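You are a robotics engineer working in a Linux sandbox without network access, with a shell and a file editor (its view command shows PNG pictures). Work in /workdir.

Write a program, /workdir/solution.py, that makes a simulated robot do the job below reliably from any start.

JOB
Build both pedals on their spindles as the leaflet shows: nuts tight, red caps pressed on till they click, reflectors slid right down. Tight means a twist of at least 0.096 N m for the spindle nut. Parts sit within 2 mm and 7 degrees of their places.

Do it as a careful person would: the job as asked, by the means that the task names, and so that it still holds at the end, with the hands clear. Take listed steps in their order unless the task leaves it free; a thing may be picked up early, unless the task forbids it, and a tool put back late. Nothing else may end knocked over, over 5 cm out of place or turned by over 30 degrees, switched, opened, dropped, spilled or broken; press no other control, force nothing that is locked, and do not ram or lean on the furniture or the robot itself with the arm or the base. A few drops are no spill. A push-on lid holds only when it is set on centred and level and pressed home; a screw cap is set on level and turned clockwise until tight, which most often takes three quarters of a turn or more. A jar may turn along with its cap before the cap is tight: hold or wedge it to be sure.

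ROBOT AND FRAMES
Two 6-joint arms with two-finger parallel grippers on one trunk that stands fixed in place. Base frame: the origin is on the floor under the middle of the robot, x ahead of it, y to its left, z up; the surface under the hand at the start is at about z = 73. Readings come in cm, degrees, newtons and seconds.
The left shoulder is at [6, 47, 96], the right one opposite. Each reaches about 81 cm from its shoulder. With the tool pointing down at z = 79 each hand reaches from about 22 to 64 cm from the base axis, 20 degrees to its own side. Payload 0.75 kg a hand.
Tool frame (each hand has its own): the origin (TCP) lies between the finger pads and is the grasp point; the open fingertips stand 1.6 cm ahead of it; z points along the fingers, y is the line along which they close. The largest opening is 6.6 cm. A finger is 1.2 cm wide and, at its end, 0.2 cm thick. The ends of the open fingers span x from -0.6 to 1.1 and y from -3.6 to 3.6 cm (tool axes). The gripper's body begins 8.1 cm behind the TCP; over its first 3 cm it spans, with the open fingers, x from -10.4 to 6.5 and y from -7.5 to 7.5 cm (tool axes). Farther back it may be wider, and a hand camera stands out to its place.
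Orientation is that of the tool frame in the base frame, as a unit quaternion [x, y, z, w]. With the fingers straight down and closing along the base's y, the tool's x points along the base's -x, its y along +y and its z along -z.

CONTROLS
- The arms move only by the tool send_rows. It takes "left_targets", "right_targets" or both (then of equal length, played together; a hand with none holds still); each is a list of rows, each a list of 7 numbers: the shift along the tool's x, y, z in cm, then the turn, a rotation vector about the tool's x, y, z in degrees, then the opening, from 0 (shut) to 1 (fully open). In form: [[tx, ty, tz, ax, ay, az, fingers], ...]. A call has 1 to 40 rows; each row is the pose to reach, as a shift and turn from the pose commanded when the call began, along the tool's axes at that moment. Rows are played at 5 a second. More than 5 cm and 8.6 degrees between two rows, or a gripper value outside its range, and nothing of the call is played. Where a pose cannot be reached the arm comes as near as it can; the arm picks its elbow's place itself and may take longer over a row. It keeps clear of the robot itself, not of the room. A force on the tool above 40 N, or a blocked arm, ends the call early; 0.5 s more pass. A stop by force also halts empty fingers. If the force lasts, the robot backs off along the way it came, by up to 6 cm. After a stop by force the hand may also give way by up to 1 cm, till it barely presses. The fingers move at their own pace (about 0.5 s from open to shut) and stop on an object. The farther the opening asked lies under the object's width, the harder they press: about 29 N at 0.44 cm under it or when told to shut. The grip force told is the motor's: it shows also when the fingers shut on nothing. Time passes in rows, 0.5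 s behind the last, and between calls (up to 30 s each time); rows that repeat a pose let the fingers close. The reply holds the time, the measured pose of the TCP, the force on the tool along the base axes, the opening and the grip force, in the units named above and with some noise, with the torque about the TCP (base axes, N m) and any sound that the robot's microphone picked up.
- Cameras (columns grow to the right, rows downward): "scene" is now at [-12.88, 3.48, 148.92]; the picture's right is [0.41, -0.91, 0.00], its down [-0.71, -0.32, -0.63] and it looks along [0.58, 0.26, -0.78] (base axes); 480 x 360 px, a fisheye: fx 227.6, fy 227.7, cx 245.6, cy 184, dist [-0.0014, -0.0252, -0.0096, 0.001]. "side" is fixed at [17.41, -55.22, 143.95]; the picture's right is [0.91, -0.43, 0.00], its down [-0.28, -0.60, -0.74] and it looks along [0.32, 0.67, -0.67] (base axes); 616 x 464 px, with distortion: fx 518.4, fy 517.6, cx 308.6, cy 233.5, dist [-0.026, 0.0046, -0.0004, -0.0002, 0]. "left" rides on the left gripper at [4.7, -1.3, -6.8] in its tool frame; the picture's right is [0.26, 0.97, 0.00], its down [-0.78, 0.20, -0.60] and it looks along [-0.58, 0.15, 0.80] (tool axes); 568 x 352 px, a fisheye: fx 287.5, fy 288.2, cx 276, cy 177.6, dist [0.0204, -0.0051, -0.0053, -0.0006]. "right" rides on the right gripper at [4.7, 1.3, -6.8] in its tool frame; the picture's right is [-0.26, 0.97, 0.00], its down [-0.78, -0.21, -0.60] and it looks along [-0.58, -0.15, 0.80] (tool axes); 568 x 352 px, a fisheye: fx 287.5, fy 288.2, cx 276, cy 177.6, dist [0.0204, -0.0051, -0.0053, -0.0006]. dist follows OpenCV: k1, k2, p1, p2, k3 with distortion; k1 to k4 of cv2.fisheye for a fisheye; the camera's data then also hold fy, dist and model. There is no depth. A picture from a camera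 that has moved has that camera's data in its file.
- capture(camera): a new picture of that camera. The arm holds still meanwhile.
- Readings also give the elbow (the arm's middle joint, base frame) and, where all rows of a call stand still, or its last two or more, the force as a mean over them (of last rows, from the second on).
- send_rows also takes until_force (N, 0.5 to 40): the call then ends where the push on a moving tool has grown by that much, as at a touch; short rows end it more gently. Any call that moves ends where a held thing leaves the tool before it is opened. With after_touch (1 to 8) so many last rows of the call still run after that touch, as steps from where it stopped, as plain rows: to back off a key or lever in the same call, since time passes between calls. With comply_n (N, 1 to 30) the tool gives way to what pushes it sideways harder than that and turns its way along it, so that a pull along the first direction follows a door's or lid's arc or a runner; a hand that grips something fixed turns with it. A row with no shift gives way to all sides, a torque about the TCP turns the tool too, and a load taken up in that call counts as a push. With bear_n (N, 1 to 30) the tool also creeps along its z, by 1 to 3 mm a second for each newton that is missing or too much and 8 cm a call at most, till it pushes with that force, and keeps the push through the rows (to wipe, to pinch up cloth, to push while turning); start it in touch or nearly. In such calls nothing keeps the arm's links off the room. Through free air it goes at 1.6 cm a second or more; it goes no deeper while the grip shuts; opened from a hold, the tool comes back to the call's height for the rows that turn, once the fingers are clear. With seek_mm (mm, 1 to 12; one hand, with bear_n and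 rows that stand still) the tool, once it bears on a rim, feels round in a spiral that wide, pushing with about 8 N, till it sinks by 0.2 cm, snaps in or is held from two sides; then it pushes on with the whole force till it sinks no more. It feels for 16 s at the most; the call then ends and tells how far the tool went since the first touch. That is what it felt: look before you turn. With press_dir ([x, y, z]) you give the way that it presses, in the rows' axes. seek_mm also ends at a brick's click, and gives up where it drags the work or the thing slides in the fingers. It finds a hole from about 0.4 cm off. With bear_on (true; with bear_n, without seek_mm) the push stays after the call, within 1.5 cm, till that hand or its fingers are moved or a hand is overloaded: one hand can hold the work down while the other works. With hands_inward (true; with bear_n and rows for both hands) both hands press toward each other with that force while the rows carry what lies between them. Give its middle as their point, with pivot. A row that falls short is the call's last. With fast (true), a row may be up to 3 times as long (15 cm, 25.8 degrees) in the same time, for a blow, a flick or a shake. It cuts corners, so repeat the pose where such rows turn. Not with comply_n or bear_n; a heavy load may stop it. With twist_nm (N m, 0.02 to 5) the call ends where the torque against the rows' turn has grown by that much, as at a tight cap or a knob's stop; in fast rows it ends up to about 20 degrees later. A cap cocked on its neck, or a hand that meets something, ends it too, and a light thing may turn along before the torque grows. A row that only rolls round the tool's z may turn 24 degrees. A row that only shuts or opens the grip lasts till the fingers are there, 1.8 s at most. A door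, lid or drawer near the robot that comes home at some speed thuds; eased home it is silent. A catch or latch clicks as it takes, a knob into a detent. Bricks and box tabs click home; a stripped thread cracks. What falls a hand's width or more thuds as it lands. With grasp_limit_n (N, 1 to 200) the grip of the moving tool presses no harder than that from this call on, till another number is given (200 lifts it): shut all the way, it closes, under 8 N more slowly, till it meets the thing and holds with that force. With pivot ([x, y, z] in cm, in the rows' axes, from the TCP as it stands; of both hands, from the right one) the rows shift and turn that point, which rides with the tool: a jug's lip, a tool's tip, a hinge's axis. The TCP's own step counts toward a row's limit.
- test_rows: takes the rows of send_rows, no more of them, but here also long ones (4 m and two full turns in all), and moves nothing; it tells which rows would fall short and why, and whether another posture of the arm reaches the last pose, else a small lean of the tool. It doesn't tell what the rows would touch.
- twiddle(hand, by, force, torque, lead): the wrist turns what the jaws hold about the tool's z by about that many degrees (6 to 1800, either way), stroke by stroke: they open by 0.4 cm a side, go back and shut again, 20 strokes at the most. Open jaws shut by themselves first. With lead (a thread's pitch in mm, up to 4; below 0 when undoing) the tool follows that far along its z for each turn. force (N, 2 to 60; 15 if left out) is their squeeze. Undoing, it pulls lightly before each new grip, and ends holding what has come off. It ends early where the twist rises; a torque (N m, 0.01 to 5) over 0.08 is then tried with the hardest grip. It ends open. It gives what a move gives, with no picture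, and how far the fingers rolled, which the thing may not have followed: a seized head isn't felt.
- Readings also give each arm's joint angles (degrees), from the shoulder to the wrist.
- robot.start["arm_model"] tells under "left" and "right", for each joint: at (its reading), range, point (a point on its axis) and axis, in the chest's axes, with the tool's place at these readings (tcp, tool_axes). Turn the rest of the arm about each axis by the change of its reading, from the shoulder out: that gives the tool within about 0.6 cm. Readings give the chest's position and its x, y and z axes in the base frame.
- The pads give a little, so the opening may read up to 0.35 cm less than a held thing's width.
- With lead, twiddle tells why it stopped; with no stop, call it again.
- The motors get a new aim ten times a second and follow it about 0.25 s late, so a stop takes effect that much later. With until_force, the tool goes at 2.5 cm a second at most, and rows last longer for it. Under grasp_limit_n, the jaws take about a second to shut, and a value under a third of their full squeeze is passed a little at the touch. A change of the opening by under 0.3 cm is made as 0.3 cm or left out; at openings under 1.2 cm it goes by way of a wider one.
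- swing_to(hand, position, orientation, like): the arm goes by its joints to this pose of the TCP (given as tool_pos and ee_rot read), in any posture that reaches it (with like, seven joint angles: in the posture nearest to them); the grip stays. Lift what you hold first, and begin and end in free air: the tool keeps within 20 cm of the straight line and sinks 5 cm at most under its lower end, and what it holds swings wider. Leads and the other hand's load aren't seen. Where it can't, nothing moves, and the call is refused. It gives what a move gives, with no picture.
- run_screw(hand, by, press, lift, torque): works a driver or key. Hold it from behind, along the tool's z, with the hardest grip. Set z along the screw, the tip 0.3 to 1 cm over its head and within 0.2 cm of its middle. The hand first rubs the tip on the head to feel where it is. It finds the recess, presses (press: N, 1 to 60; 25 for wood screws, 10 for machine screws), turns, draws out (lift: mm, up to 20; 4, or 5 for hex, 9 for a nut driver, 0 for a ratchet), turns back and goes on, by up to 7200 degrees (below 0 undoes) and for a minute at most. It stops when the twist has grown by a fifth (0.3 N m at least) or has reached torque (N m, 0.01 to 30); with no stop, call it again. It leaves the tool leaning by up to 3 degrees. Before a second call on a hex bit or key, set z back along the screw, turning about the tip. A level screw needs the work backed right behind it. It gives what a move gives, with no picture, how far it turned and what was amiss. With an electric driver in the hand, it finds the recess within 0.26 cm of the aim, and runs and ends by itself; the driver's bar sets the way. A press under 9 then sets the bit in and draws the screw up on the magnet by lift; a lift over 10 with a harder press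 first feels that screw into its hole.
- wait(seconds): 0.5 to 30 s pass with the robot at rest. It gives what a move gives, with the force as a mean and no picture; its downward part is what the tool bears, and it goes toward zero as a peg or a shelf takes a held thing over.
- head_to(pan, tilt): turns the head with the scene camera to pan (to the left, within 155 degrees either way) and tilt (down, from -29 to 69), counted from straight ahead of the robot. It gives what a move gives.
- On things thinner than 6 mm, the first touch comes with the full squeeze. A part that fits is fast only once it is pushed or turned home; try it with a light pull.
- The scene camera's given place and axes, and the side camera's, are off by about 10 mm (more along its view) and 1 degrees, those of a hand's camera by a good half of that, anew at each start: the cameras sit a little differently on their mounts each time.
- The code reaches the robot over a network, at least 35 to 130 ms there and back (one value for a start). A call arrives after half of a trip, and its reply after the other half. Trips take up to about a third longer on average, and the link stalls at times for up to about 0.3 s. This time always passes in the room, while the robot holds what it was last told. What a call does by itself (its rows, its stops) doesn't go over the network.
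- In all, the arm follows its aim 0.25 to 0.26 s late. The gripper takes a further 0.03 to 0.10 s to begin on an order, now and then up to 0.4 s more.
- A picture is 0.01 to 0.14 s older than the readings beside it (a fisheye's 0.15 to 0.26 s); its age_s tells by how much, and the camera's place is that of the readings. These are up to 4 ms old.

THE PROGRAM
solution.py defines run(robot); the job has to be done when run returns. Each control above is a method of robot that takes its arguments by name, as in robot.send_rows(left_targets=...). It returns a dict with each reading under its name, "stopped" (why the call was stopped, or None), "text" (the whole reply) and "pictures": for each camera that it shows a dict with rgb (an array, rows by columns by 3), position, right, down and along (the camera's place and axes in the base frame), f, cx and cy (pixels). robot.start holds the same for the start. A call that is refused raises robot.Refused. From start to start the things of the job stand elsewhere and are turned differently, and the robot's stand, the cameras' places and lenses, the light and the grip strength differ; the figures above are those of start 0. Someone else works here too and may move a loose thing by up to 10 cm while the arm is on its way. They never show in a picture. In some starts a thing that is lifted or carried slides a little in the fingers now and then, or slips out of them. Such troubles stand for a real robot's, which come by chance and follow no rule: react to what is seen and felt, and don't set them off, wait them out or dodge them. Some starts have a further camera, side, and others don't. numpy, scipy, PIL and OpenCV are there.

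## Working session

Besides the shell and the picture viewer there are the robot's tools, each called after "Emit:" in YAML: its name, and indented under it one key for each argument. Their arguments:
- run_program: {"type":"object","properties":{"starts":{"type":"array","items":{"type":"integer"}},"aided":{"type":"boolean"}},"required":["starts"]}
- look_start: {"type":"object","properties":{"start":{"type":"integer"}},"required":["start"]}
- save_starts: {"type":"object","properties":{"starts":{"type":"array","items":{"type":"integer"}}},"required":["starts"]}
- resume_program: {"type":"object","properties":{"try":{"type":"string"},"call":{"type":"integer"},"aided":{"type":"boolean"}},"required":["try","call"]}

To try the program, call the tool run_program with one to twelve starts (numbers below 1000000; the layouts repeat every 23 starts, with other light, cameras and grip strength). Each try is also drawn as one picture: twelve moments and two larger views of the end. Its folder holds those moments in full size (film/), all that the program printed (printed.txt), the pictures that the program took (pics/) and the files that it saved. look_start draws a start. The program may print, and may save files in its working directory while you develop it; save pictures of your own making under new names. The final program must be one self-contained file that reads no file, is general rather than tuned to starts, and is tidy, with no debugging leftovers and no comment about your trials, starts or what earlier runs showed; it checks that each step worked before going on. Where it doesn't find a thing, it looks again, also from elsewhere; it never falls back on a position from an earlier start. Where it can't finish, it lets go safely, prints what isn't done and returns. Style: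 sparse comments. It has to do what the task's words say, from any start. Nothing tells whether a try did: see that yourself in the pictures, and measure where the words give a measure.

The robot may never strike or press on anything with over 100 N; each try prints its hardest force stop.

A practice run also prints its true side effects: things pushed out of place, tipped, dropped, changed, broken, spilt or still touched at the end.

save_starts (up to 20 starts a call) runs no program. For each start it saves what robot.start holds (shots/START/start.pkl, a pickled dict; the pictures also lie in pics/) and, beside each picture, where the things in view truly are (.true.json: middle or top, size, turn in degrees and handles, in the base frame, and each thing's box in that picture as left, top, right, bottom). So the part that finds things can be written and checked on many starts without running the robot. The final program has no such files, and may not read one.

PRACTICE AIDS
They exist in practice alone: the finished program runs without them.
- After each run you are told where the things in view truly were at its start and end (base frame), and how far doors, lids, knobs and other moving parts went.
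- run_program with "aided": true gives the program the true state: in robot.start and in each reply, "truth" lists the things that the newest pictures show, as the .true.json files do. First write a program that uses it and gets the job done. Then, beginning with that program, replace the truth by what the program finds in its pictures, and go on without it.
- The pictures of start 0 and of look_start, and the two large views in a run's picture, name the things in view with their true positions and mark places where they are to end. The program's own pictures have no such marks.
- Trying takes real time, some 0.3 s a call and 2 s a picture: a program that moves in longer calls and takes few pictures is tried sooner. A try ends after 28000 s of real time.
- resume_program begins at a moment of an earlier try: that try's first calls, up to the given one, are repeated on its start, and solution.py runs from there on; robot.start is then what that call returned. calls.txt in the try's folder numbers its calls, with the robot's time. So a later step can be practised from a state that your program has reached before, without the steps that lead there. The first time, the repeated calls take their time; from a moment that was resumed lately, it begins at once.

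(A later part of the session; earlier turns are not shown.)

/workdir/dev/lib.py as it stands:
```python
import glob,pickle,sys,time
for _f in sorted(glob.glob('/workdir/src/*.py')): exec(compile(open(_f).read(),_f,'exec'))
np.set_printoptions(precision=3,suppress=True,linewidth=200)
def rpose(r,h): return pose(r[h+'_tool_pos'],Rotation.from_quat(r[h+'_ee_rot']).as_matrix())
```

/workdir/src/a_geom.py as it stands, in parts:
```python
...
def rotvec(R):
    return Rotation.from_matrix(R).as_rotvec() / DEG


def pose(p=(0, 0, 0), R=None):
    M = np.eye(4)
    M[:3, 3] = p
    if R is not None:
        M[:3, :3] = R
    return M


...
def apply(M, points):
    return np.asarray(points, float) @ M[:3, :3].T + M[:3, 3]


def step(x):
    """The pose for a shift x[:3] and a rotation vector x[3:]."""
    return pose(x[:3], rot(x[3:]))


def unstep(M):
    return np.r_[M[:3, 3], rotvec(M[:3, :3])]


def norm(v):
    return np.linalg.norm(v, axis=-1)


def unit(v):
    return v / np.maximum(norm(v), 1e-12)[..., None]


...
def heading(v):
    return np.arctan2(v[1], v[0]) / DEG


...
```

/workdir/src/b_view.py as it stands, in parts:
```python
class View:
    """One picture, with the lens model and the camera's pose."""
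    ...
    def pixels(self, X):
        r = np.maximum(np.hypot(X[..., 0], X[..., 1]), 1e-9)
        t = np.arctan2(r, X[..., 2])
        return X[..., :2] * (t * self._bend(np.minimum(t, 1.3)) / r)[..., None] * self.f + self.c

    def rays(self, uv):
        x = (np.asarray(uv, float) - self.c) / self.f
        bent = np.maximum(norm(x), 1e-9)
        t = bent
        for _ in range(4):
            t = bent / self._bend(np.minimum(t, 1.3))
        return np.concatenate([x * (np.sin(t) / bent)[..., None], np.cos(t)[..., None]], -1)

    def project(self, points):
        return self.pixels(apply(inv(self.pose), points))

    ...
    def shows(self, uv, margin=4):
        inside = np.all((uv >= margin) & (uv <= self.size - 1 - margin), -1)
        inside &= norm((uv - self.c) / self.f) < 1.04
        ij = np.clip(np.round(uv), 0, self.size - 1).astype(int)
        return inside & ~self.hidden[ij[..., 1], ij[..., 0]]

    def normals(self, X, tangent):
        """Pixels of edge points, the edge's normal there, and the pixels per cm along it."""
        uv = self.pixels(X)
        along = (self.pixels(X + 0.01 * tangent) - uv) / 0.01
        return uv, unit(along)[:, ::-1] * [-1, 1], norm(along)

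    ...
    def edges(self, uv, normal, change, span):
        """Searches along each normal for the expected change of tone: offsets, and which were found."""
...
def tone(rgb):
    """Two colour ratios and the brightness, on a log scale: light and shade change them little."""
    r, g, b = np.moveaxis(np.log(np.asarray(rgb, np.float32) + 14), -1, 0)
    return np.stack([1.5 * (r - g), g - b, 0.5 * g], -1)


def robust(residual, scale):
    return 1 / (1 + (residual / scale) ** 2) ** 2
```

View /tmp/a.png

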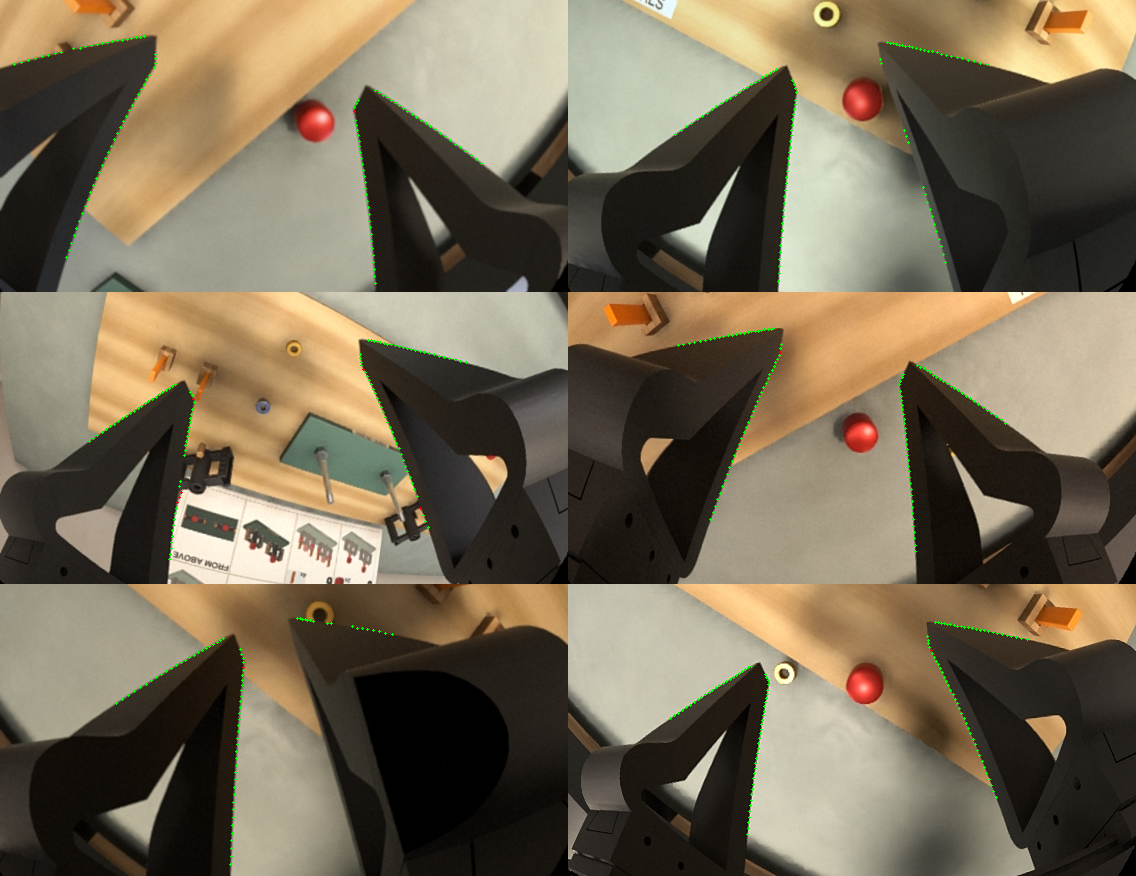

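```bash
cd /workdir; cat > src/c_shapes.py <<'EOF'
COLOURS = {
    "table": (160, 160, 145), "wood": (222, 175, 112), "green": (85, 122, 103), "paper": (238, 230, 212),
    "peg": (135, 95, 52), "black": (40, 38, 36), "grey": (62, 60, 58), "bore": (14, 13, 12),
    "steel": (140, 133, 122), "blue": (72, 92, 150), "brass": (190, 138, 42), "red": (165, 28, 26),
    "amber": (205, 100, 16), "none": (0, 0, 0),
}
STUFF = {name: i for i, name in enumerate(COLOURS)}
TONES = tone(list(COLOURS.values()))
TABLE = -1.2


class Shape:
    """A box, or an upright cylinder whose top may carry rings of other stuff: (radius, stuff)."""

    def __init__(self, centre, half, stuff, rings=None, traced=True):
        self.centre, self.half = np.array(centre, float), np.array(half, float)
        self.stuff, self.rings, self.traced = STUFF[stuff], rings, traced
        self.round = rings is not None

    def outline(self):
        """Points on the edges in units of the half sizes, their tangents and their spacing."""
        parts = []
        if self.round:
            circles = [(1, 1), (1, -1)] + [(r / self.half[0], 1) for r, _ in self.rings]
            for r, z in circles:
                n = int(12 + 50 * r * self.half[0])
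                a = np.arange(n) * 2 * np.pi / n
                parts.append(np.c_[r * np.cos(a), r * np.sin(a), np.full(n, z), -np.sin(a), np.cos(a), 0 * a,
                                   np.full(n, 2 * np.pi * r * self.half[0] / n)])
            return np.vstack(parts)
        for axis, s1, s2 in itertools.product(range(3), (-1, 1), (-1, 1)):
            n = int(min(2 * self.half[axis] / 0.12, 12 + 2 * self.half[axis] / 0.3)) + 1
            row = np.zeros((n, 7))
            row[:, axis] = (np.arange(n) + 0.5) / n * 2 - 1
            row[:, (axis + 1) % 3], row[:, (axis + 2) % 3] = s1, s2
            row[:, 3 + axis], row[:, 6] = 1, 2 * self.half[axis] / n
            parts.append(row)
        return np.vstack(parts)

    def flanks(self, eye):
        """The two lines along which a cylinder's side is seen edge-on."""
        d = eye[:2] - self.centre[:2]
        if not self.round or norm(d) <= self.half[0] * 1.05:
            return np.zeros((0, 7))
        n = int(2 * self.half[2] / 0.12) + 1
        a = np.repeat(heading(d) * DEG + np.arccos(self.half[0] / norm(d)) * np.array([-1, 1]), n)
        z = np.tile((np.arange(n) + 0.5) / n * 2 - 1, 2)
        return np.c_[np.cos(a), np.sin(a), z, 0 * a, 0 * a, 1 + 0 * a, 0 * a + 2 * self.half[2] / n]

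    def hit(self, eye, rays):
        """Distance along each ray to this shape (inf for a miss) and the stuff met there."""
        o = eye - self.centre
        d = np.where(np.abs(rays) < 1e-9, 1e-9, rays)
        t1, t2 = (-self.half - o) / d, (self.half - o) / d
        near, far = np.minimum(t1, t2), np.maximum(t1, t2)
        if self.round:
            a = d[:, 0] ** 2 + d[:, 1] ** 2
            b = (d[:, :2] @ o[:2]) / a
            root = b * b - (o[:2] @ o[:2] - self.half[0] ** 2) / a
            width = np.where(root > 0, np.sqrt(np.abs(root)), -np.inf)
            near[:, 0] = near[:, 1] = -b - width
            far[:, 0] = far[:, 1] = -b + width
        t = near.max(1)
        t = np.where((t < far.min(1)) & (t > 0), t, np.inf)
        stuff = np.full(len(t), self.stuff)
        if self.rings and o[2] > self.half[2]:
            radius = np.where(near[:, 2] >= near[:, 0], norm(o[:2] + near[:, 2:] * d[:, :2]), np.inf)
            for r, name in self.rings:
                stuff[radius < r] = STUFF[name]
        return t, stuff

    def distance(self, points):
        q = np.abs(points - self.centre)
        q = np.stack([norm(q[..., :2]) - self.half[0], q[..., 2] - self.half[2]], -1) if self.round else q - self.half
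        return norm(np.maximum(q, 0)) + np.minimum(q.max(-1), 0)


def box(xs, ys, zs, stuff, traced=True):
    spans = np.array([xs, ys, zs], float)
    return Shape(spans.mean(1), np.abs(spans[:, 1] - spans[:, 0]) / 2, stuff, None, traced)


def cylinder(x, y, radius, zs, stuff, rings=(), traced=True):
    return Shape((x, y, np.mean(zs)), (radius, radius, (zs[1] - zs[0]) / 2), stuff, rings, traced)


class Model:
    def __init__(self, shapes):
        self.shapes = shapes
        self.outlines = [s.outline() if s.traced else np.zeros((0, 7)) for s in shapes]
        self.centres = np.array([s.centre for s in shapes])
        self.halves = np.array([s.half for s in shapes])
        self.radius = np.max(norm(self.centres) + norm(self.halves))

    def edge_points(self, eye):
        rows = [np.vstack([o, s.flanks(eye)]) if s.traced else o for s, o in zip(self.shapes, self.outlines)]
        owner = np.repeat(np.arange(len(rows)), [len(r) for r in rows])
        rows = np.vstack(rows)
        return self.centres[owner] + rows[:, :3] * self.halves[owner], rows[:, 3:6], rows[:, 6], owner

    def distance(self, points):
        return np.min([s.distance(points) for s in self.shapes], 0)


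class Thing:
    def __init__(self, kind, model, M):
        self.kind, self.model, self.pose = kind, model, M

    @property
    def at(self):
        return self.pose[:3, 3]

    @property
    def axis(self):
        return self.pose[:3, 2]


def cast(things, eye, rays):
    """Distance to the first thing on each ray, its stuff and its index; the table lies behind all."""
    depth = (TABLE - eye[2]) / np.minimum(rays[:, 2], -1e-3)
    stuff, which = np.zeros(len(rays), int), np.full(len(rays), -1)
    for i, thing in enumerate(things):
        o, d = apply(inv(thing.pose), eye), rays @ thing.pose[:3, :3]
        to = thing.model.centres - o
        close = (d @ to.T) ** 2 > np.sum(to * to, 1) - np.sum(thing.model.halves ** 2, 1)
        for shape, mask in zip(thing.model.shapes, close.T):
            rows = np.flatnonzero(mask)
            if len(rows):
                t, s = shape.hit(o, d[rows])
                first = t < depth[rows]
                rows = rows[first]
                depth[rows], stuff[rows], which[rows] = t[first], s[first], i
    return depth, stuff, which


def visible_edges(view, thing, things, gap):
    """The thing's edge points that part two stuffs in this view, with the change of tone across them."""
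    eye, R = view.pose[:3, 3], view.pose[:3, :3]
    points, tangents, spacing, owner = thing.model.edge_points(apply(inv(thing.pose), eye))
    M = inv(view.pose) @ thing.pose
    X = apply(M, points)
    uv, normal, scale = view.normals(X, tangents @ M[:3, :3].T)
    count = np.floor(np.cumsum(np.minimum(spacing * scale / gap, 1)))
    keep = np.flatnonzero((np.diff(count, prepend=0) > 0) & view.shows(uv) & (scale * norm(X) > 60))
    X, uv, normal = X[keep], uv[keep], normal[keep]
    probes = uv + np.array([-2.2, -0.15, 0.15, 2.2])[:, None, None] * normal
    depth, stuff, _ = cast(things, eye, view.rays(probes.reshape(-1, 2)) @ R.T)
    depth, stuff = depth.reshape(4, -1), stuff.reshape(4, -1)
    good = (stuff[1] != stuff[2]) & (stuff[0] == stuff[1]) & (stuff[2] == stuff[3])
    good &= np.all(stuff != STUFF["none"], 0) & (np.abs(depth[1:3].min(0) - norm(X)) < 0.1 + 0.012 * norm(X))
    return points[keep][good], tangents[keep][good], (TONES[stuff[2]] - TONES[stuff[1]])[good], owner[keep][good]


class Match:
    """Edge points of one thing and where a view shows them."""

    def __init__(self, view, thing, things, gap=4):
        self.view, self.thing = view, thing
        self.points, self.tangents, self.change, self.owner = visible_edges(view, thing, things, gap)
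        self.found = np.zeros(len(self.points), bool)
        self.uv = self.normal = np.zeros((len(self.points), 2))

    def search(self, span):
        if len(self.points):
            M = inv(self.view.pose) @ self.thing.pose
            uv, self.normal, _ = self.view.normals(apply(M, self.points), self.tangents @ M[:3, :3].T)
            offset, self.found = self.view.edges(uv, self.normal, self.change, span)
            self.uv = uv + offset[:, None] * self.normal
        return self

    def misses(self):
        X = apply(inv(self.view.pose) @ self.thing.pose, self.points[self.found])
        return np.sum((self.uv[self.found] - self.view.pixels(X)) * self.normal[self.found], 1)

    def camera_slopes(self):
        X = apply(inv(self.view.pose) @ self.thing.pose, self.points[self.found])
        g = self.view.slopes(X, self.normal[self.found])
        return -np.c_[g, np.cross(X, g) * DEG]

    def thing_slopes(self):
        M = inv(self.view.pose) @ self.thing.pose
        g = self.view.slopes(apply(M, self.points[self.found]), self.normal[self.found]) @ M[:3, :3]
        return np.c_[g, np.cross(self.points[self.found], g) * DEG]

    def agreeing(self, within=1.2):
        return int(np.sum(np.abs(self.misses()) < within))


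EOF
cat > src/d_fingers.py <<'EOF'
# Outline of the +y finger with shut jaws, in tool axes: back of the finger, its tip and its far edge.
FINGER_EDGES = np.array([[[0.944, 0.243, 1.543], [1.685, 1.892, -2.2]],
                         [[0.75, 0.0, 1.6], [0.1, 0.0, 1.6]],
                         [[-0.114, 0.01, 1.4], [-2.106, 0.569, -4.014]]])
FINGER_INWARD = np.array([[0.1, -0.3, -0.5], [0, 0.1, -0.5], [0.3, 0.3, 0]])
FINGER_LUMPS = [np.array(lump) for lump in (
    [[0.95, 0, 1.6], [0.95, 0.22, 1.6], [-0.05, 0, 1.6], [-0.05, 0.22, 1.6], [1.95, 0.5, -3.6], [1.95, 2.5, -3.6],
     [-3.1, 0.85, -6.7], [-3.1, 3.0, -6.7]],
    [[x, y, z] for x, z in ((1.9, -3.5), (2.55, -4.3), (2.6, -5.0), (1.9, -6.6), (-3.1, -6.6)) for y in (0.6, 3.1)])]


def finger_mask(view, mount, width):
    mask = np.zeros(view.hidden.shape, np.uint8)
    share = np.linspace(0, 1, 7)[:, None, None, None]
    for side, lump in itertools.product((1, -1), FINGER_LUMPS):
        corners = apply(inv(mount), (lump + [0, width / 2, 0]) * [1, side, 1])
        uv = view.pixels(corners[:, None] * share + corners[None] * (1 - share)).reshape(-1, 2)
        cv2.fillConvexPoly(mask, cv2.convexHull(np.round(uv).astype(np.int32)), 1)
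    return cv2.dilate(mask, np.ones((5, 5), np.uint8)) > 0


def finger_edges(view, mount, width):
    rows = []
    for side in (1, -1):
        for (a, b), inward, n in zip(FINGER_EDGES, FINGER_INWARD, (24, 6, 30)):
            if n == 24 or side * mount[1, 3] < width / 2 - 0.1:
                points = a + (b - a) * np.linspace(0.03, 1, n)[:, None] + [0, width / 2, 0]
                rows.append(np.stack([points, np.tile(unit(b - a), (n, 1)), np.tile(inward, (n, 1))], 1) * [1, side, 1])
    rows, M = np.vstack(rows), inv(mount)
    X = apply(M, rows[:, 0])
    uv, normal, _ = view.normals(X, rows[:, 1] @ M[:3, :3].T)
    inward = view.pixels(apply(M, rows[:, 0] + 0.1 * rows[:, 2])) - uv
    return X, uv, normal * np.sign(np.sum(inward * normal, 1))[:, None]


def fit_mount(shots, told):
    """The camera's true place on the tool, from the fingers' outlines in (view, width) pairs."""
    def contrast(mount):
        _, uv, normal = finger_edges(shots[0][0], mount, shots[0][1])
        across = (uv[:, None] + normal[:, None] * np.array([[-4], [4]])).astype(np.float32)
        level = cv2.remap(light, across, None, cv2.INTER_LINEAR, borderMode=cv2.BORDER_REPLICATE)
        return np.minimum(level[:, 0] - level[:, 1], 0.5).sum()

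    light = cv2.GaussianBlur(shots[0][0].tone[..., 2], (0, 0), 3)
    grid = itertools.product(np.arange(-1.4, 1.5, 0.2), np.arange(-1.2, 1.3, 0.2), np.arange(-2.1, 2.2, 0.3))
    mount = max((pose(shift) @ told for shift in grid), key=contrast)
    prior = np.diag(4 / np.array([0.8, 0.8, 0.8, 0.6, 0.6, 0.6]) ** 2)
    for span in (14, 10, 8, 6, 4, 4, 3, 3):
        slopes, misses = [], []
        for view, width in shots:
            X, uv, normal = finger_edges(view, mount, width)
            offset, found = view.edges(uv, normal, np.tile([0, 0, -0.6], (len(uv), 1)), span)
            g = view.slopes(X[found], normal[found])
            slopes.append(-np.c_[g, np.cross(X[found], g) * DEG])
            misses.append(offset[found])
        x, left = solve(np.vstack(slopes), np.concatenate(misses), prior, unstep(inv(told) @ mount), span)
        mount = mount @ step(x)
    return mount, np.mean(np.abs(left) < 0.7)


def solve(J, misses, prior, offset, span):
    """A robust least-squares step; offset is how far the estimate lies from the prior's middle."""
    x = np.zeros(J.shape[1])
    for scale in np.geomspace(2 * span, max(1.2, span / 3), 6):
        w = robust(misses - J @ x, scale)
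        x = np.linalg.solve(J.T @ (J * w[:, None]) + prior, J.T @ (w * misses) - prior @ offset)
    return x, misses - J @ x


EOF
cat > dev/pm.py <<'EOF'
from lib import *
P0=dict(hh=1.0,ys=5.25,sr=0.4,tip=10.8,hexr=0.8,hexh=1.9,colr=0.7,colh=2.2,px=7.5,py=21.0,pr=0.42,ph=2.2,bpr=0.6,
 stx=1.2,sty=0.8,sth=1.3,lx0=-17.2,lx1=-15.3,ly=3.8,hx=4.5,hy=10.5,bx0=-17.5,bx1=13.5,by=40,
 hubr=1.25,hubh=6.55,spr=1.12,barw=0.75,bt0=5.0,bt1=6.0,bb1=1.0,bb0=0.0,ex0=3.2,ex1=3.5,ex2=4.35,ew=0.95,et=6.0,eb=0.0,sw=0.75,lw=0.5,lx=4.15,wx=3.0,borer=0.45,
 rt=0.3,rw=0.7,nr=0.9,nh=0.9,ni=0.45,cr=1.3,ch=2.2,br=0.95,b1=0.84,b2=0.58,b3=0.42)
def models(p):
    g=type('P',(),p)
    sh=[box((g.bx0,g.bx1),(-g.by,g.by),(TABLE,0),'wood'),box((-g.hx,g.hx),(-g.hy,g.hy),(0,g.hh),'green'),box((g.lx0,g.lx1),(-g.ly,g.ly),(0,0.02),'paper')]
    for s in (1,-1):
        sh+=[cylinder(0,s*g.ys,g.sr,(g.colh,g.tip),'steel'),cylinder(0,s*g.ys,g.hexr,(g.hh,g.hexh),'steel'),cylinder(0,s*g.ys,g.colr,(g.hexh,g.colh),'steel'),
             cylinder(g.px,s*g.py,g.pr,(0,g.ph),'peg'),cylinder(-3,s*16.5,g.bpr,(0,.8),'peg')]
        for y in (24.5,30): sh.append(box((-4-g.stx,-4+g.stx),(s*y-g.sty,s*y+g.sty),(0,g.sth),'peg'))
    b=[cylinder(0,0,g.hubr,(0,g.hubh),'black'),cylinder(0,0,g.spr,(g.hubh,7),'black')]
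    for s in (1,-1):
        b+=[box((s*1,s*g.ex0),(-g.barw,g.barw),(g.bt0,g.bt1),'black'),box((s*1,s*g.ex0),(-g.barw,g.barw),(g.bb0,g.bb1),'black'),
            box((s*g.wx,s*g.ex1),(-g.ew,g.ew),(g.eb,g.et),'black'),box((s*g.ex1,s*g.ex2),(-g.ew,g.ew),(g.eb,g.eb+.3),'black')]
        for t in (1,-1): b+=[box((s*g.ex1,s*g.lx),(t*g.sw,t*g.ew),(g.eb,g.et),'black'),box((s*g.lx,s*g.ex2),(t*g.lw,t*g.ew),(g.eb,g.et),'black')]
    return {'jig':Model(sh),'pedal body':Model(b),'amber reflector':Model([box((-g.rt,g.rt),(-g.rw,g.rw),(0,5.6),'amber')]),
      'spindle nut':Model([cylinder(0,0,g.nr,(0,g.nh),'brass',((g.ni,'none'),))]),'dust cap':Model([cylinder(0,0,g.cr,(0,g.ch),'red')]),
      'pedal bearing':Model([cylinder(0,0,g.br,(0,.6),'steel',((g.b1,'blue'),(g.b2,'steel'),(g.b3,'none')))])}
NOM={'left':pose([4.74,-1.26,-6.76],Rotation.from_matrix([[.2553,-.7752,-.577],[.9669,.205,.1525],[0,-.5967,.8024]]).as_matrix()),
     'right':pose([4.74,1.26,-6.76],Rotation.from_matrix([[-.2553,-.7752,-.577],[.9669,-.205,-.1525],[0,-.5967,.8024]]).as_matrix())}
def truth_things(truth,ms):
    y0=np.mean([t['centre'][1] for t in truth if t['name']=='pedal bearing']); O=np.array([58.5,y0,74.2]); out=[Thing('jig',ms['jig'],np.eye(4))]
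    for t in truth:
        if t['name'] in ms and t['tilt'] in (0,180):
            out.append(Thing(t['name'],ms[t['name']],pose(np.array(t['centre'])-O-[0,0,t['size'][2]/2],rz(t['yaw']))))
            out[-1].pose[2,3]=t['foot_top_z'][0]-74.2
    return out,O
def track(v,things,spans,sig=(2,2,2,4,4,4)):
    P=v.pose; prior=np.diag(1/np.array(sig,float)**2)*4
    for span in spans:
        ms=[Match(v,t,things).search(span) for t in things]
        x,left=solve(np.vstack([m.camera_slopes() for m in ms]),np.concatenate([m.misses() for m in ms]),prior,unstep(inv(P)@v.pose),span)
        v.pose=v.pose@step(x)
    return ms
def draw(v,ms,s=1):
    im=v.rgb[...,::-1].astype(np.uint8).copy(); im[cv2.morphologyEx(v.hidden.astype(np.uint8),cv2.MORPH_GRADIENT,np.ones((2,2)))>0]=(255,0,255)
    im=cv2.resize(im,None,fx=s,fy=s,interpolation=cv2.INTER_CUBIC)
    for m in ms:
        uv=v.project(apply(m.thing.pose,m.points)); e=np.full(len(uv),9.); e[m.found]=np.abs(m.misses())
        for p,a in zip(uv,e): cv2.circle(im,(int((p[0]+.5)*s),int((p[1]+.5)*s)),1,(0,255,0) if a<.8 else (255,0,0) if a>8 else (0,0,255),-1)
    return im
def sheet(ims,cols,fn='/tmp/a.png'):
    H=max(i.shape[0] for i in ims);W=max(i.shape[1] for i in ims); M=np.zeros(((len(ims)+cols-1)//cols*H,cols*W,3),np.uint8)
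    for k,i in enumerate(ims): M[k//cols*H:k//cols*H+i.shape[0],k%cols*W:k%cols*W+i.shape[1]]=i
    cv2.imwrite(fn,M)
EOF
cat > dev/t1.py <<'EOF'
from pm import *
ms=models(P0); out=[]; ims=[]
for run in sorted(glob.glob('/workdir/runs/005_*'))+['/workdir/runs/004_start0']:
    log=pickle.load(open(run+'/log.pkl','rb'))
    truth=log[0][1].get('truth') or __import__('json').load(open('/workdir/shots/0/pics/000_left.true.json'))['things']
    things,O=truth_things(truth,ms)
    for h in HANDS:
        es=[(i,e) for i,e in enumerate(log) if e[0]==h]
        mount,q=fit_mount([(View(e[2]),e[1][h+'_width']) for i,e in es if e[1][h+'_width']>2.5],NOM[h]); print(run,h,unstep(inv(NOM[h])@mount),q)
        E=np.eye(4)
        for i,e in es:
            if e[3] is None: continue
            v=View(e[2]); v.hidden=finger_mask(v,mount,e[1][h+'_width']); tool=pose(-O)@v.told@inv(NOM[h])
            v.pose=tool@mount; t=time.time()
            m=track(v,things,(45,40,30,20,12,8,5,3,3))
            n=sum(len(a.points) for a in m); g=sum(a.agreeing() for a in m)
            tr=v.pose@inv(mount)
            out.append((run,h,i,mount,v.pose,g/n))
            if run[-1] in '20': print(i,n,round(g/n,2),tr[:3,3]-tool[:3,3],rotvec(tr[:3,:3]@tool[:3,:3].T),round(time.time()-t,1))
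            if run[-1]=='0' and i in (1,4,14,18,21,25): ims.append(draw(v,m))
pickle.dump(out,open('/tmp/poses.pkl','wb')); sheet(ims,2); print(np.sort([o[-1] for o in out]))
EOF
cd dev; python3 t1.py
```

```text
/workdir/runs/005_start1 left [ 0.582 -0.114  0.778 -0.263  0.116 -0.109] 0.9893111638954869
/workdir/runs/005_start1 right [ 0.183  0.227  0.191  0.059  0.04  -0.282] 0.9879587155963303
/workdir/runs/005_start2 left [-0.1    0.087 -0.408 -0.18   0.331 -0.025] 0.9912280701754386
19 469 0.75 [-0.495 -0.216 -0.134] [-2.041 -0.886 -0.556] 0.2
20 510 0.68 [-0.184 -0.072 -0.219] [-2.003 -0.727 -0.709] 0.2
21 507 0.48 [-0.856 -0.854  0.061] [-0.617 -1.568  0.435] 0.2
22 434 0.58 [-0.539 -0.485  0.62 ] [-0.838 -1.428  0.913] 0.2
23 303 0.79 [-0.085 -0.111  0.247] [-0.514 -0.817  0.202] 0.2
24 314 0.75 [0.034 0.399 0.552] [-2.237 -0.932  0.949] 0.1
30 441 0.66 [0.1   0.238 0.365] [-0.985 -1.011  0.54 ] 0.2
31 540 0.62 [0.028 0.372 0.33 ] [-0.911 -0.962  0.416] 0.2
32 464 0.72 [0.054 0.259 0.32 ] [-1.013 -0.797  0.331] 0.2
33 462 0.65 [0.069 0.298 0.34 ] [-0.848 -0.972  0.535] 0.2
34 385 0.64 [0.229 0.57  0.108] [-1.432 -1.296  0.991] 0.2
35 408 0.63 [-0.024  0.33   0.152] [-0.403 -0.984  0.697] 0.2
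36 223 0.8 [-0.005 -0.056  0.451] [-0.7   -0.702  0.271] 0.1
/workdir/runs/005_start2 right [ 0.186  0.034 -0.994  0.277 -0.472 -0.541] 0.9923213230950975
1 454 0.65 [-0.39   0.14   0.054] [1.764 1.158 1.373] 0.2
2 560 0.59 [-0.263 -0.234 -0.223] [1.823 0.723 1.804] 0.2
3 515 0.5 [-0.133 -0.549 -0.292] [0.945 0.482 1.446] 0.2
4 538 0.52 [-0.477  0.115  0.376] [ 1.064 -0.405  0.463] 0.2
5 307 0.74 [-0.308 -0.137 -0.117] [ 0.519 -0.271  0.844] 0.2
6 256 0.64 [-0.257 -0.413  0.433] [ 2.161 -1.033 -0.14 ] 0.1
12 418 0.67 [ 0.188 -0.443  0.327] [1.5   0.167 0.613] 0.2
13 466 0.61 [ 0.172 -0.649  0.17 ] [1.212 0.249 0.796] 0.2
14 473 0.76 [ 0.224 -0.755  0.121] [1.123 0.177 0.708] 0.2
15 436 0.63 [ 0.238 -0.678  0.163] [1.138 0.107 0.78 ] 0.2
16 379 0.64 [ 0.244 -0.824  0.043] [ 2.47  -0.925  0.379] 0.2
17 293 0.73 [ 0.151 -0.54   0.285] [1.227 0.239 0.094] 0.1
18 209 0.79 [ 0.087 -0.573  0.607] [1.894 0.605 0.516] 0.1
/workdir/runs/005_start3 left [ 0.168  0.459 -0.732 -0.112 -0.169 -0.65 ] 0.9863481228668942
/workdir/runs/005_start3 right [ 0.278  0.476  0.64  -0.031 -0.381  0.397] 0.99
/workdir/runs/005_start7 left [-0.136 -0.173 -0.056  0.071  0.911 -0.688] 0.9929370217775162
/workdir/runs/005_start7 right [-0.073  0.461 -1.453  0.036  0.035 -0.116] 0.9917695473251029
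/workdir/runs/004_start0 left [ 0.364 -0.183 -0.004 -0.061 -0.107  0.183] 0.98531211750306
27 488 0.59 [-0.232 -0.015 -0.056] [ 0.135 -0.303  2.996] 0.2
28 265 0.88 [0.006 0.024 0.147] [0.001 0.489 3.097] 0.1
29 255 0.66 [ 0.08  -0.007  0.243] [0.332 1.001 3.12 ] 0.1
30 398 0.66 [-0.067  0.047 -0.071] [-0.68  -0.016  2.6  ] 0.2
31 396 0.56 [-0.112  0.032 -0.072] [-1.516 -0.429  2.247] 0.2
32 436 0.53 [-0.044 -0.109 -0.066] [-1.229  0.713  1.951] 0.2
33 404 0.7 [-0.295 -0.    -0.122] [-0.74  -0.419  2.838] 0.2
/workdir/runs/004_start0 right [-0.022 -0.545  0.373  0.699 -0.287 -0.432] 0.9835277968428278
1 473 0.65 [-0.11  -0.177  0.001] [ 0.029  1.694 -0.346] 0.2
2 408 0.63 [-0.195 -0.273 -0.258] [ 0.101  0.711 -0.599] 0.2
3 252 0.69 [ 0.561 -0.52  -0.495] [-0.638  0.99  -2.111] 0.2
4 417 0.59 [0.229 0.315 0.001] [1.171 1.926 0.864] 0.2
5 498 0.47 [-0.524  0.308  0.179] [-0.746  1.578 -1.621] 0.2
6 539 0.51 [-0.541  0.274  0.204] [-0.679  1.596 -1.887] 0.2
7 455 0.51 [-0.118 -0.333 -0.219] [ 0.091  1.391 -0.001] 0.2
8 420 0.45 [ 0.117 -0.18   0.054] [-0.597  2.355 -1.349] 0.2
9 411 0.59 [ 0.132 -0.26  -0.177] [-0.059  1.756 -0.217] 0.2
10 393 0.57 [ 0.559 -0.542 -0.224] [-0.908  1.342 -1.495] 0.2
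11 600 0.59 [ 0.014 -0.216 -0.014] [-0.274  1.717 -0.495] 0.2
12 298 0.49 [ 0.176 -0.102  0.204] [-0.646  2.859 -0.698] 0.2
13 370 0.62 [ 0.105 -0.182  0.402] [-0.225  3.672 -1.103] 0.2
14 594 0.57 [-0.45  -0.085 -0.51 ] [0.49  0.888 0.042] 0.2
15 327 0.73 [-0.164 -0.281 -0.147] [0.09  1.899 0.079] 0.2
16 467 0.65 [ 0.126 -0.205 -0.005] [ 0.26   2.441 -0.004] 0.2
17 543 0.47 [ 0.103 -0.296 -0.277] [0.219 2.355 0.149] 0.2
18 455 0.35 [ 0.337 -0.1   -0.07 ] [-0.958  3.78  -0.613] 0.2
19 534 0.57 [ 0.1   -0.573 -0.381] [0.659 2.141 0.292] 0.2
20 516 0.64 [ 0.021 -0.395 -0.194] [0.141 2.107 0.196] 0.2
21 496 0.61 [ 0.003 -0.374 -0.259] [0.361 1.878 0.277] 0.2
22 467 0.56 [-0.042 -0.181 -0.131] [ 0.417  2.02  -0.027] 0.2
23 319 0.57 [ 0.09  -0.048 -0.198] [-0.759  3.595 -0.312] 0.2
24 372 0.7 [ 0.084 -0.153 -0.031] [ 0.67   2.253 -0.245] 0.2
25 319 0.58 [ 0.098 -0.13  -0.136] [ 0.939  2.235 -0.3  ] 0.2
26 252 0.85 [-0.048 -0.093 -0.009] [ 0.212  2.171 -0.076] 0.1
[0.347 0.445 0.468 0.472 0.483 0.486 0.49  0.495 0.512 0.514 0.516 0.519 0.523 0.532 0.534 0.542 0.551 0.551 0.553 0.554 0.561 0.561 0.567 0.569 0.57  0.57  0.572 0.573 0.576 0.579 0.581 0.583 0.584
 0.586 0.586 0.587 0.589 0.59  0.592 0.592 0.598 0.6   0.605 0.61  0.611 0.611 0.612 0.618 0.622 0.624 0.626 0.632 0.633 0.635 0.637 0.638 0.638 0.639 0.641 0.643 0.643 0.644 0.644 0.647 0.647 0.649
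 0.653 0.653 0.654 0.655 0.655 0.656 0.656 0.659 0.659 0.662 0.662 0.665 0.668 0.671 0.673 0.678 0.679 0.68  0.68  0.68  0.68  0.681 0.681 0.684 0.685 0.688 0.692 0.692 0.693 0.694 0.697 0.7   0.7
 0.702 0.716 0.716 0.719 0.719 0.721 0.724 0.724 0.73  0.733 0.734 0.738 0.739 0.742 0.744 0.745 0.746 0.746 0.75  0.755 0.755 0.763 0.763 0.77  0.783 0.792 0.793 0.794 0.803 0.803 0.81  0.812 0.831
 0.835 0.838 0.849 0.854 0.875]
```

View /tmp/a.png

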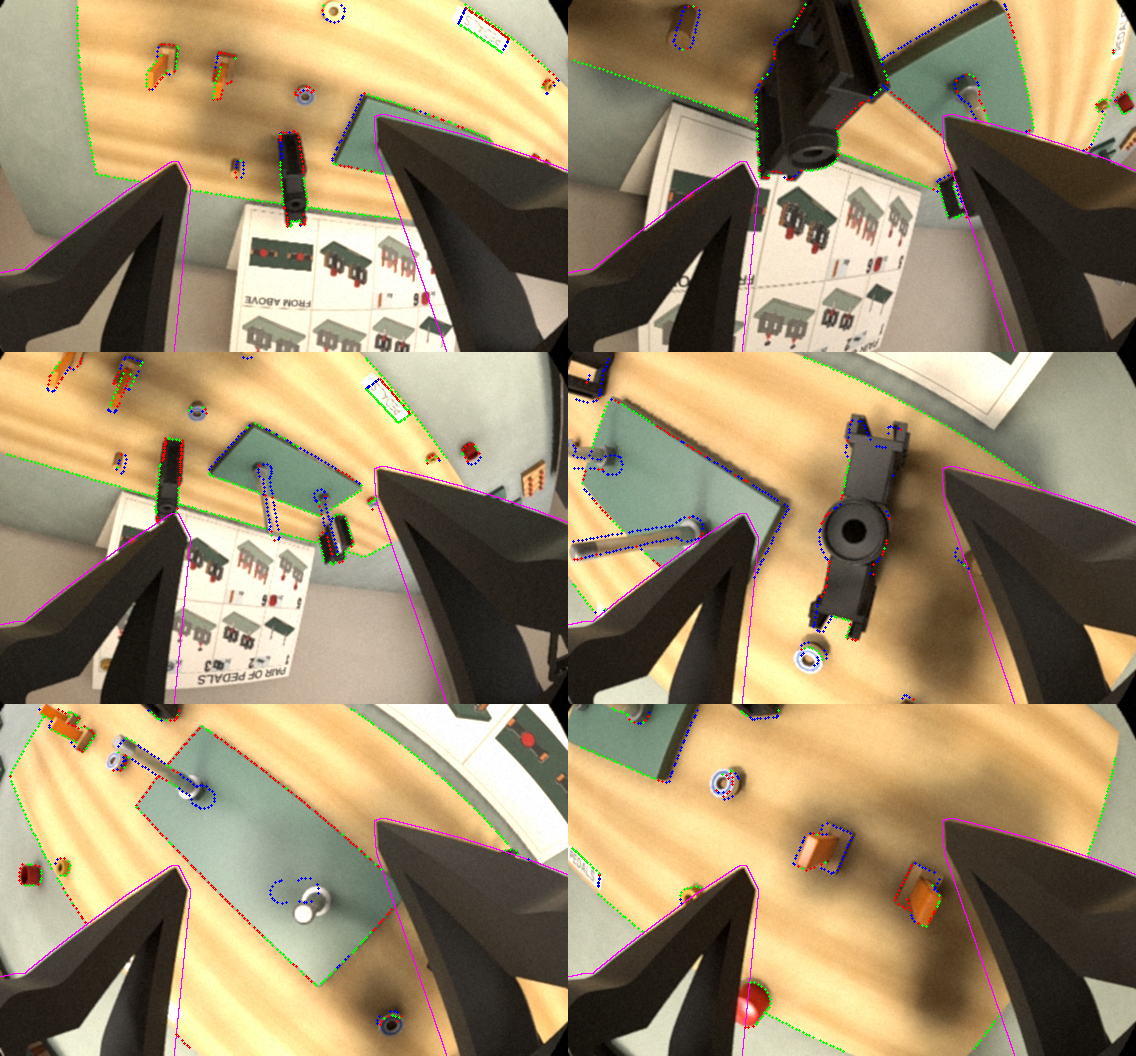

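```bash
cd /workdir/dev; cat > ba.py <<'EOF'
from pm import *
import json,os
def load(runs,poses,ms):
    views=[];scenes={}
    for run in runs:
        log=pickle.load(open(run+'/log.pkl','rb'))
        truth=log[0][1].get('truth') or json.load(open('/workdir/shots/0/pics/000_left.true.json'))['things']
        scenes[run]=truth_things(truth,ms)[0]
        for r,h,i,mount,P,q in poses:
            if r==run:
                e=log[i]; v=View(e[2]); v.hidden=finger_mask(v,mount,e[1][h+'_width']); v.pose=P; v.run=run; v.h=h; v.i=i; v.mount=mount; v.r=e[1]; views.append(v)
    return views,scenes
def ba(views,scenes,p,spans,fixed=(),intr=False,psig=0.5):
    names=[k for k in p if k not in fixed]; N=len(names)
    objs=[t for s in scenes.values() for t in s if t.kind in ('pedal body','spindle nut','dust cap')]
    oi={id(t):N+4+3*k for k,t in enumerate(objs)}; V0=N+4+3*len(objs); NT=V0+6*len(views)
    for span in spans:
        ms=models(p); dm=[]
        for k in names:
            q=dict(p); q[k]+=1e-3; m2=models(q); dm.append({a:((m2[a].centres-ms[a].centres)/1e-3,(m2[a].halves-ms[a].halves)/1e-3) for a in ms})
        for s in scenes.values():
            for t in s: t.model=ms[t.kind]
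        blocks=[]
        for j,v in enumerate(views):
            for t in scenes[v.run]:
                m=Match(v,t,scenes[v.run]).search(span); f=m.found
                if f.sum()==0: continue
                r=m.misses(); G=m.thing_slopes(); o=m.owner[f]; u=(m.points[f]-t.model.centres[o])/t.model.halves[o]
                Jp=np.stack([np.sum(G[:,:3]*(d[t.kind][0][o]+u*d[t.kind][1][o]),1) for d in dm],1)
                x=(m.uv[f]-v.c); n=m.normal[f]; rad=np.sum(x*n,1); Ji=np.c_[rad*.01,n,rad*.01*np.sum((x/v.f)**2,1)]
                cols=list(range(N+4))+list(range(V0+6*j,V0+6*j+6)); J=np.c_[Jp,Ji,m.camera_slopes()]
                if id(t) in oi: cols+=list(range(oi[id(t)],oi[id(t)]+3)); J=np.c_[J,G[:,[0,1,5]]]
                blocks.append((np.array(cols),J,r,t.kind))
        x=np.zeros(NT); pr=np.r_[np.full(N,1/psig**2),np.full(4,1 if intr else 1e9),np.tile([100,100,1],len(objs)),np.full(6*len(views),.5)]
        for sc in np.geomspace(2*span,max(1.2,span/3),5):
            H=np.diag(pr); b=np.zeros(NT)
            for c,J,r,_ in blocks:
                w=robust(r-J@x[c],sc); H[np.ix_(c,c)]+=J.T@(J*w[:,None]); b[c]+=J.T@(w*r)
            x=np.linalg.solve(H,b)
        for k,d in zip(names,x): p[k]+=float(np.clip(d,-.4,.4))
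        for t in objs: d=x[oi[id(t)]:][:3]; t.pose=t.pose@step([d[0],d[1],0,0,0,d[2]])
        for j,v in enumerate(views):
            v.pose=v.pose@step(x[V0+6*j:][:6])
        if intr: print('intr',x[N:N+4])
        print(span,{k:round(float(np.median(np.abs(np.concatenate([r-J@x[c] for c,J,r,kk in blocks if kk==k])))),2) for k in ms},flush=True)
    sd=np.sqrt(np.diag(np.linalg.inv(H))[:N]); print(' '.join(f'{k}={p[k]:.3f}'+('?' if s>.02 else '') for k,s in zip(names,sd)))
    return p
if __name__=='__main__':
    p=dict(P0); p.update(ys=6.0,stx=1.15,sty=0.75,sth=1.0,py=20.5)
    poses=pickle.load(open('/tmp/poses.pkl','rb')); views,scenes=load(sorted({o[0] for o in poses}),poses,models(p))
    p=ba(views,scenes,p,(10,8,5,4,3),fixed=('by','ni','b1','b2','b3','bx0','bx1','borer','tip'))
    pickle.dump((p,[(v.run,v.h,v.i,v.mount,v.pose,1) for v in views],{r:[t.pose for t in s] for r,s in scenes.items()}),open('ba.pkl','wb'))
    ims=[draw(v,[Match(v,t,scenes[v.run]).search(4) for t in scenes[v.run]]) for v in views if v.run[-1]=='0' and v.i in (4,6,18,21,25,32)]; sheet(ims,2)
EOF
time python3 ba.py
```

```text
10 {'jig': 0.31, 'pedal body': 0.32, 'amber reflector': 0.4, 'spindle nut': 0.85, 'dust cap': 0.24, 'pedal bearing': 1.5}
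8 {'jig': 0.27, 'pedal body': 0.29, 'amber reflector': 0.38, 'spindle nut': 0.63, 'dust cap': 0.2, 'pedal bearing': 1.6}
5 {'jig': 0.25, 'pedal body': 0.27, 'amber reflector': 0.31, 'spindle nut': 0.46, 'dust cap': 0.19, 'pedal bearing': 1.01}
4 {'jig': 0.23, 'pedal body': 0.27, 'amber reflector': 0.27, 'spindle nut': 0.41, 'dust cap': 0.19, 'pedal bearing': 0.8}
3 {'jig': 0.21, 'pedal body': 0.24, 'amber reflector': 0.27, 'spindle nut': 0.36, 'dust cap': 0.19, 'pedal bearing': 1.11}
hh=1.362 ys=6.196 sr=0.388 hexr=0.085? hexh=2.553 colr=0.918 colh=2.678 px=7.523 py=21.103 pr=0.138 ph=1.868? bpr=0.689 stx=1.314 sty=0.863 sth=0.900 lx0=-16.985 lx1=-15.291 ly=4.530 hx=4.508 hy=10.452 hubr=1.214 hubh=6.499? spr=1.066 barw=0.787 bt0=5.422 bt1=6.072 bb1=1.067 bb0=0.376 ex0=3.062? ex1=3.612 ex2=4.318 ew=1.122 et=6.091 eb=0.341 sw=0.721 lw=0.544 lx=4.321 wx=3.255 rt=0.260 rw=0.649 nr=0.875 nh=0.458 cr=1.274 ch=1.979 br=0.867
real	0m20.517s
user	0m21.570s
sys	0m0.848s
```

View /tmp/a.png

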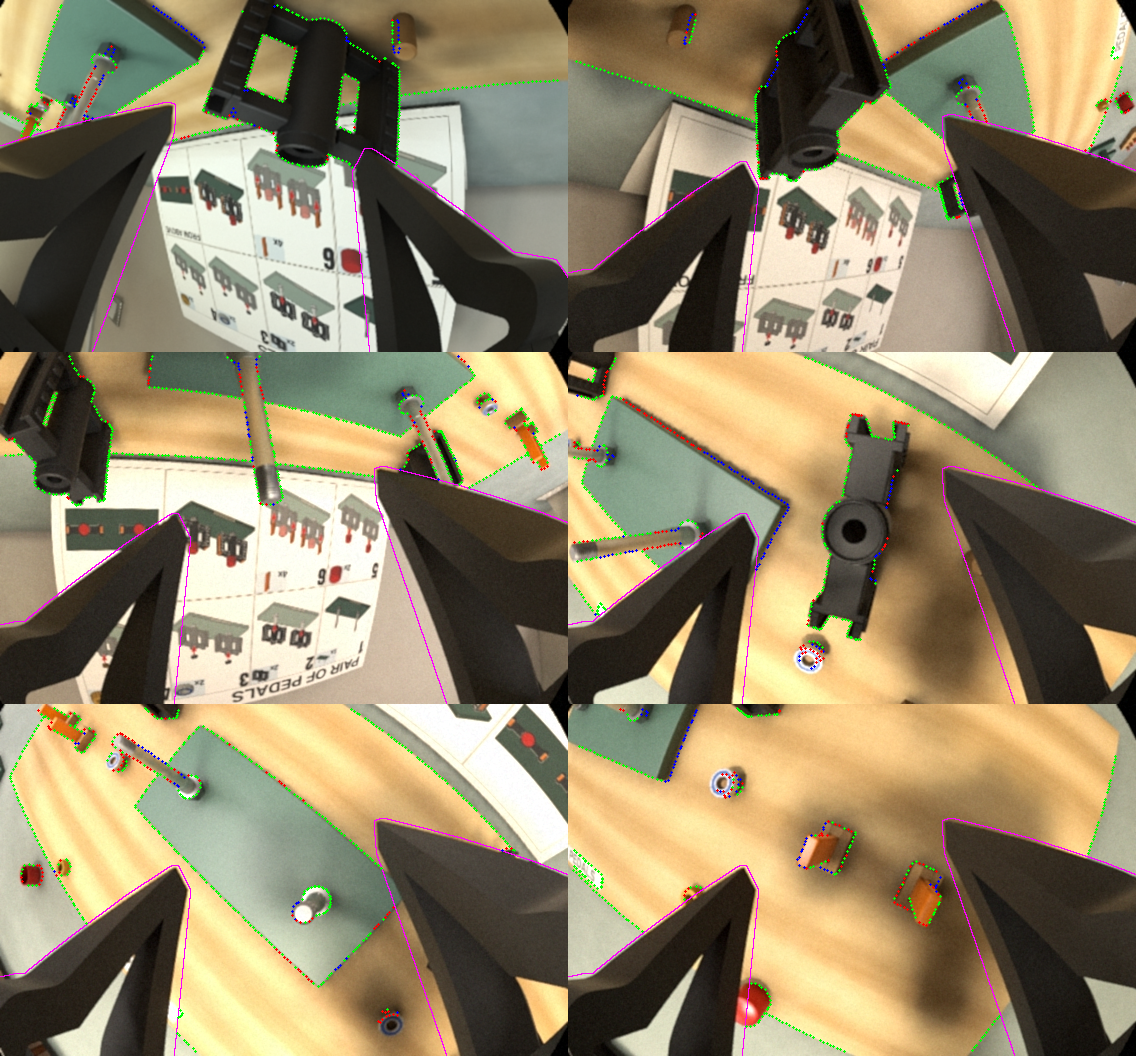

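```bash
cd /workdir; python3 - <<'EOF'
s=open('src/c_shapes.py').read()
s=s.replace('''    """A box, or an upright cylinder whose top may carry rings of other stuff: (radius, stuff)."""

    def __init__(self, centre, half, stuff, rings=None, traced=True):
        self.centre, self.half = np.array(centre, float), np.array(half, float)
        self.stuff, self.rings, self.traced = STUFF[stuff], rings, traced
        self.round = rings is not None
''','''    """A box or an upright cylinder. Its top may look different, also in rings: (radius, stuff)."""

    def __init__(self, centre, half, is_round, stuff, top=None, rings=(), traced=True):
        self.centre, self.half, self.round = np.array(centre, float), np.array(half, float), is_round
        self.stuff, self.top, self.rings, self.traced = STUFF[stuff], STUFF[top or stuff], rings, traced
''')
s=s.replace('''        if self.rings and o[2] > self.half[2]:
            radius = np.where(near[:, 2] >= near[:, 0], norm(o[:2] + near[:, 2:] * d[:, :2]), np.inf)
            for r, name in self.rings:
                stuff[radius < r] = STUFF[name]
''','''        if o[2] > self.half[2]:
            on_top = near[:, 2] >= near[:, :2].max(1)
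            stuff[on_top] = self.top
            for r, name in self.rings:
                stuff[on_top & (norm(o[:2] + near[:, 2:] * d[:, :2]) < r)] = STUFF[name]
''')
s=s.replace('''def box(xs, ys, zs, stuff, traced=True):''','''def box(xs, ys, zs, stuff, **looks):''').replace("/ 2, stuff, None, traced)","/ 2, False, stuff, **looks)")
s=s.replace("zs, stuff, rings=(), traced=True):","zs, stuff, **looks):").replace("/ 2), stuff, rings, traced)","/ 2), True, stuff, **looks)")
s=s.replace('''"amber": (205, 100, 16), "none"''','''"amber": (205, 100, 16), "slate": (48, 52, 40), "rim": (130, 95, 50), "shine": (205, 200, 195), "none"''')
open('src/c_shapes.py','w').write(s)
s=open('dev/pm.py').read()
s=s.replace("(TABLE,0),'wood')","(TABLE,0),'rim',top='wood')").replace("(0,g.hh),'green')","(0,g.hh),'slate',top='green')")
s=s.replace("'brass',((g.ni,'none'),))","'brass',rings=((g.ni,'none'),))").replace("'steel',((g.b1,'blue'),(g.b2,'steel'),(g.b3,'none')))","'none',top='shine',rings=((g.b1,'blue'),(g.b2,'shine'),(g.b3,'none')))")
s=s.replace("cylinder(0,s*g.ys,g.sr,(g.colh,g.tip),'steel')","cylinder(0,s*g.ys,g.sr,(g.colh,9.7),'none'),cylinder(0,s*g.ys,g.sr,(9.7,g.tip),'steel')")
s+='''
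def wire(v,things,box_,s,gam=.7):
    x0,y0,x1,y1=box_; im=(255*(v.rgb[y0:y1,x0:x1,::-1]/255.)**gam).astype(np.uint8); im=cv2.resize(im,None,fx=s,fy=s,interpolation=cv2.INTER_CUBIC)
    for t in things:
        eye=v.pose[:3,3]; P=apply(t.pose,t.model.edge_points(apply(inv(t.pose),eye))[0]); d,_,_=cast(things,eye,unit(P-eye))
        for p in (v.project(P[d>norm(P-eye)-.1])+.5-[x0,y0])*s:
            if 0<=p[0]<im.shape[1] and 0<=p[1]<im.shape[0]: cv2.circle(im,(int(p[0]),int(p[1])),1,(255,255,0),-1)
    return im
def around(v,P,r):
    u=v.project(np.array(P,float)).astype(int); u=np.clip(u,r,v.size-r); return (u[0]-r,u[1]-r,u[0]+r,u[1]+r)
'''
open('dev/pm.py','w').write(s)
s=open('dev/ba.py').read()
s=s.replace("p.update(ys=6.0,stx=1.15,sty=0.75,sth=1.0,py=20.5)","p.update(ys=6.2,hh=1.2,stx=1.3,sty=0.86,sth=0.9,py=21.4,hexr=.85,hexh=2.0,colr=.9,colh=2.6,hubr=1.22,spr=1.07,bt0=5.4,bt1=6.07,bb1=1.07,bb0=.38,ex1=3.6,ew=1.1,eb=.35,wx=3.25,ly=4.5,lx0=-17,nh=.8)")
s=s.replace("'borer','tip')","'borer','tip','ex0','hexr','hexh','nh')")
s=s[:s.index("    ims=[draw")]+'''    V={(v.run[-1],v.i):v for v in views}; sc=scenes['/workdir/runs/004_start0']; B=[t for t in sc if t.kind=='pedal body']; ims=[]
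    for i,P,r in [(4,(0,-6.2,2.5),40),(21,(0,-6.2,6),40),(6,(0,-6.2,10),40),(31,(0,6.2,2.5),40),(23,(-3,-16.5,1.4),40),(4,(7.5,-21.4,1),40),(25,(-4,-24.5,3),40),(8,(-4,-24.5,1),40),(12,(-11.5,-16.5,.5),40),(18,apply(B[1].pose,(0,0,7)),40),(18,apply(B[1].pose,(3.8,0,6)),40),(32,apply(B[0].pose,(0,0,6.5)),40)]:
        v=V['0',i]; ims.append(wire(v,sc,around(v,P,r),4))
    sheet(ims,4)
'''
open('dev/ba.py','w').write(s)
EOF
cd dev; python3 ba.py
```

```text
10 {'jig': 0.24, 'pedal body': 0.3, 'amber reflector': 0.36, 'spindle nut': 1.06, 'dust cap': 0.21, 'pedal bearing': 0.64}
8 {'jig': 0.23, 'pedal body': 0.28, 'amber reflector': 0.35, 'spindle nut': 0.88, 'dust cap': 0.19, 'pedal bearing': 0.47}
5 {'jig': 0.22, 'pedal body': 0.24, 'amber reflector': 0.31, 'spindle nut': 0.53, 'dust cap': 0.19, 'pedal bearing': 0.31}
4 {'jig': 0.21, 'pedal body': 0.23, 'amber reflector': 0.29, 'spindle nut': 0.38, 'dust cap': 0.18, 'pedal bearing': 0.33}
3 {'jig': 0.21, 'pedal body': 0.22, 'amber reflector': 0.27, 'spindle nut': 0.33, 'dust cap': 0.17, 'pedal bearing': 0.34}
hh=1.338 ys=6.205 sr=0.370 colr=0.905 colh=2.690 px=7.556 py=21.541 pr=0.538 ph=2.108 bpr=0.693 stx=1.307 sty=0.864 sth=1.016 lx0=-16.980 lx1=-15.287 ly=4.531 hx=4.510 hy=10.446 hubr=1.216 hubh=6.477? spr=1.055 barw=0.785 bt0=5.408 bt1=6.061 bb1=1.060 bb0=0.363 ex1=3.603 ex2=4.324 ew=1.118 et=6.087 eb=0.318 sw=0.728 lw=0.545 lx=4.320 wx=3.257 rt=0.261 rw=0.648 nr=0.872 cr=1.272 ch=1.988 br=0.897
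```

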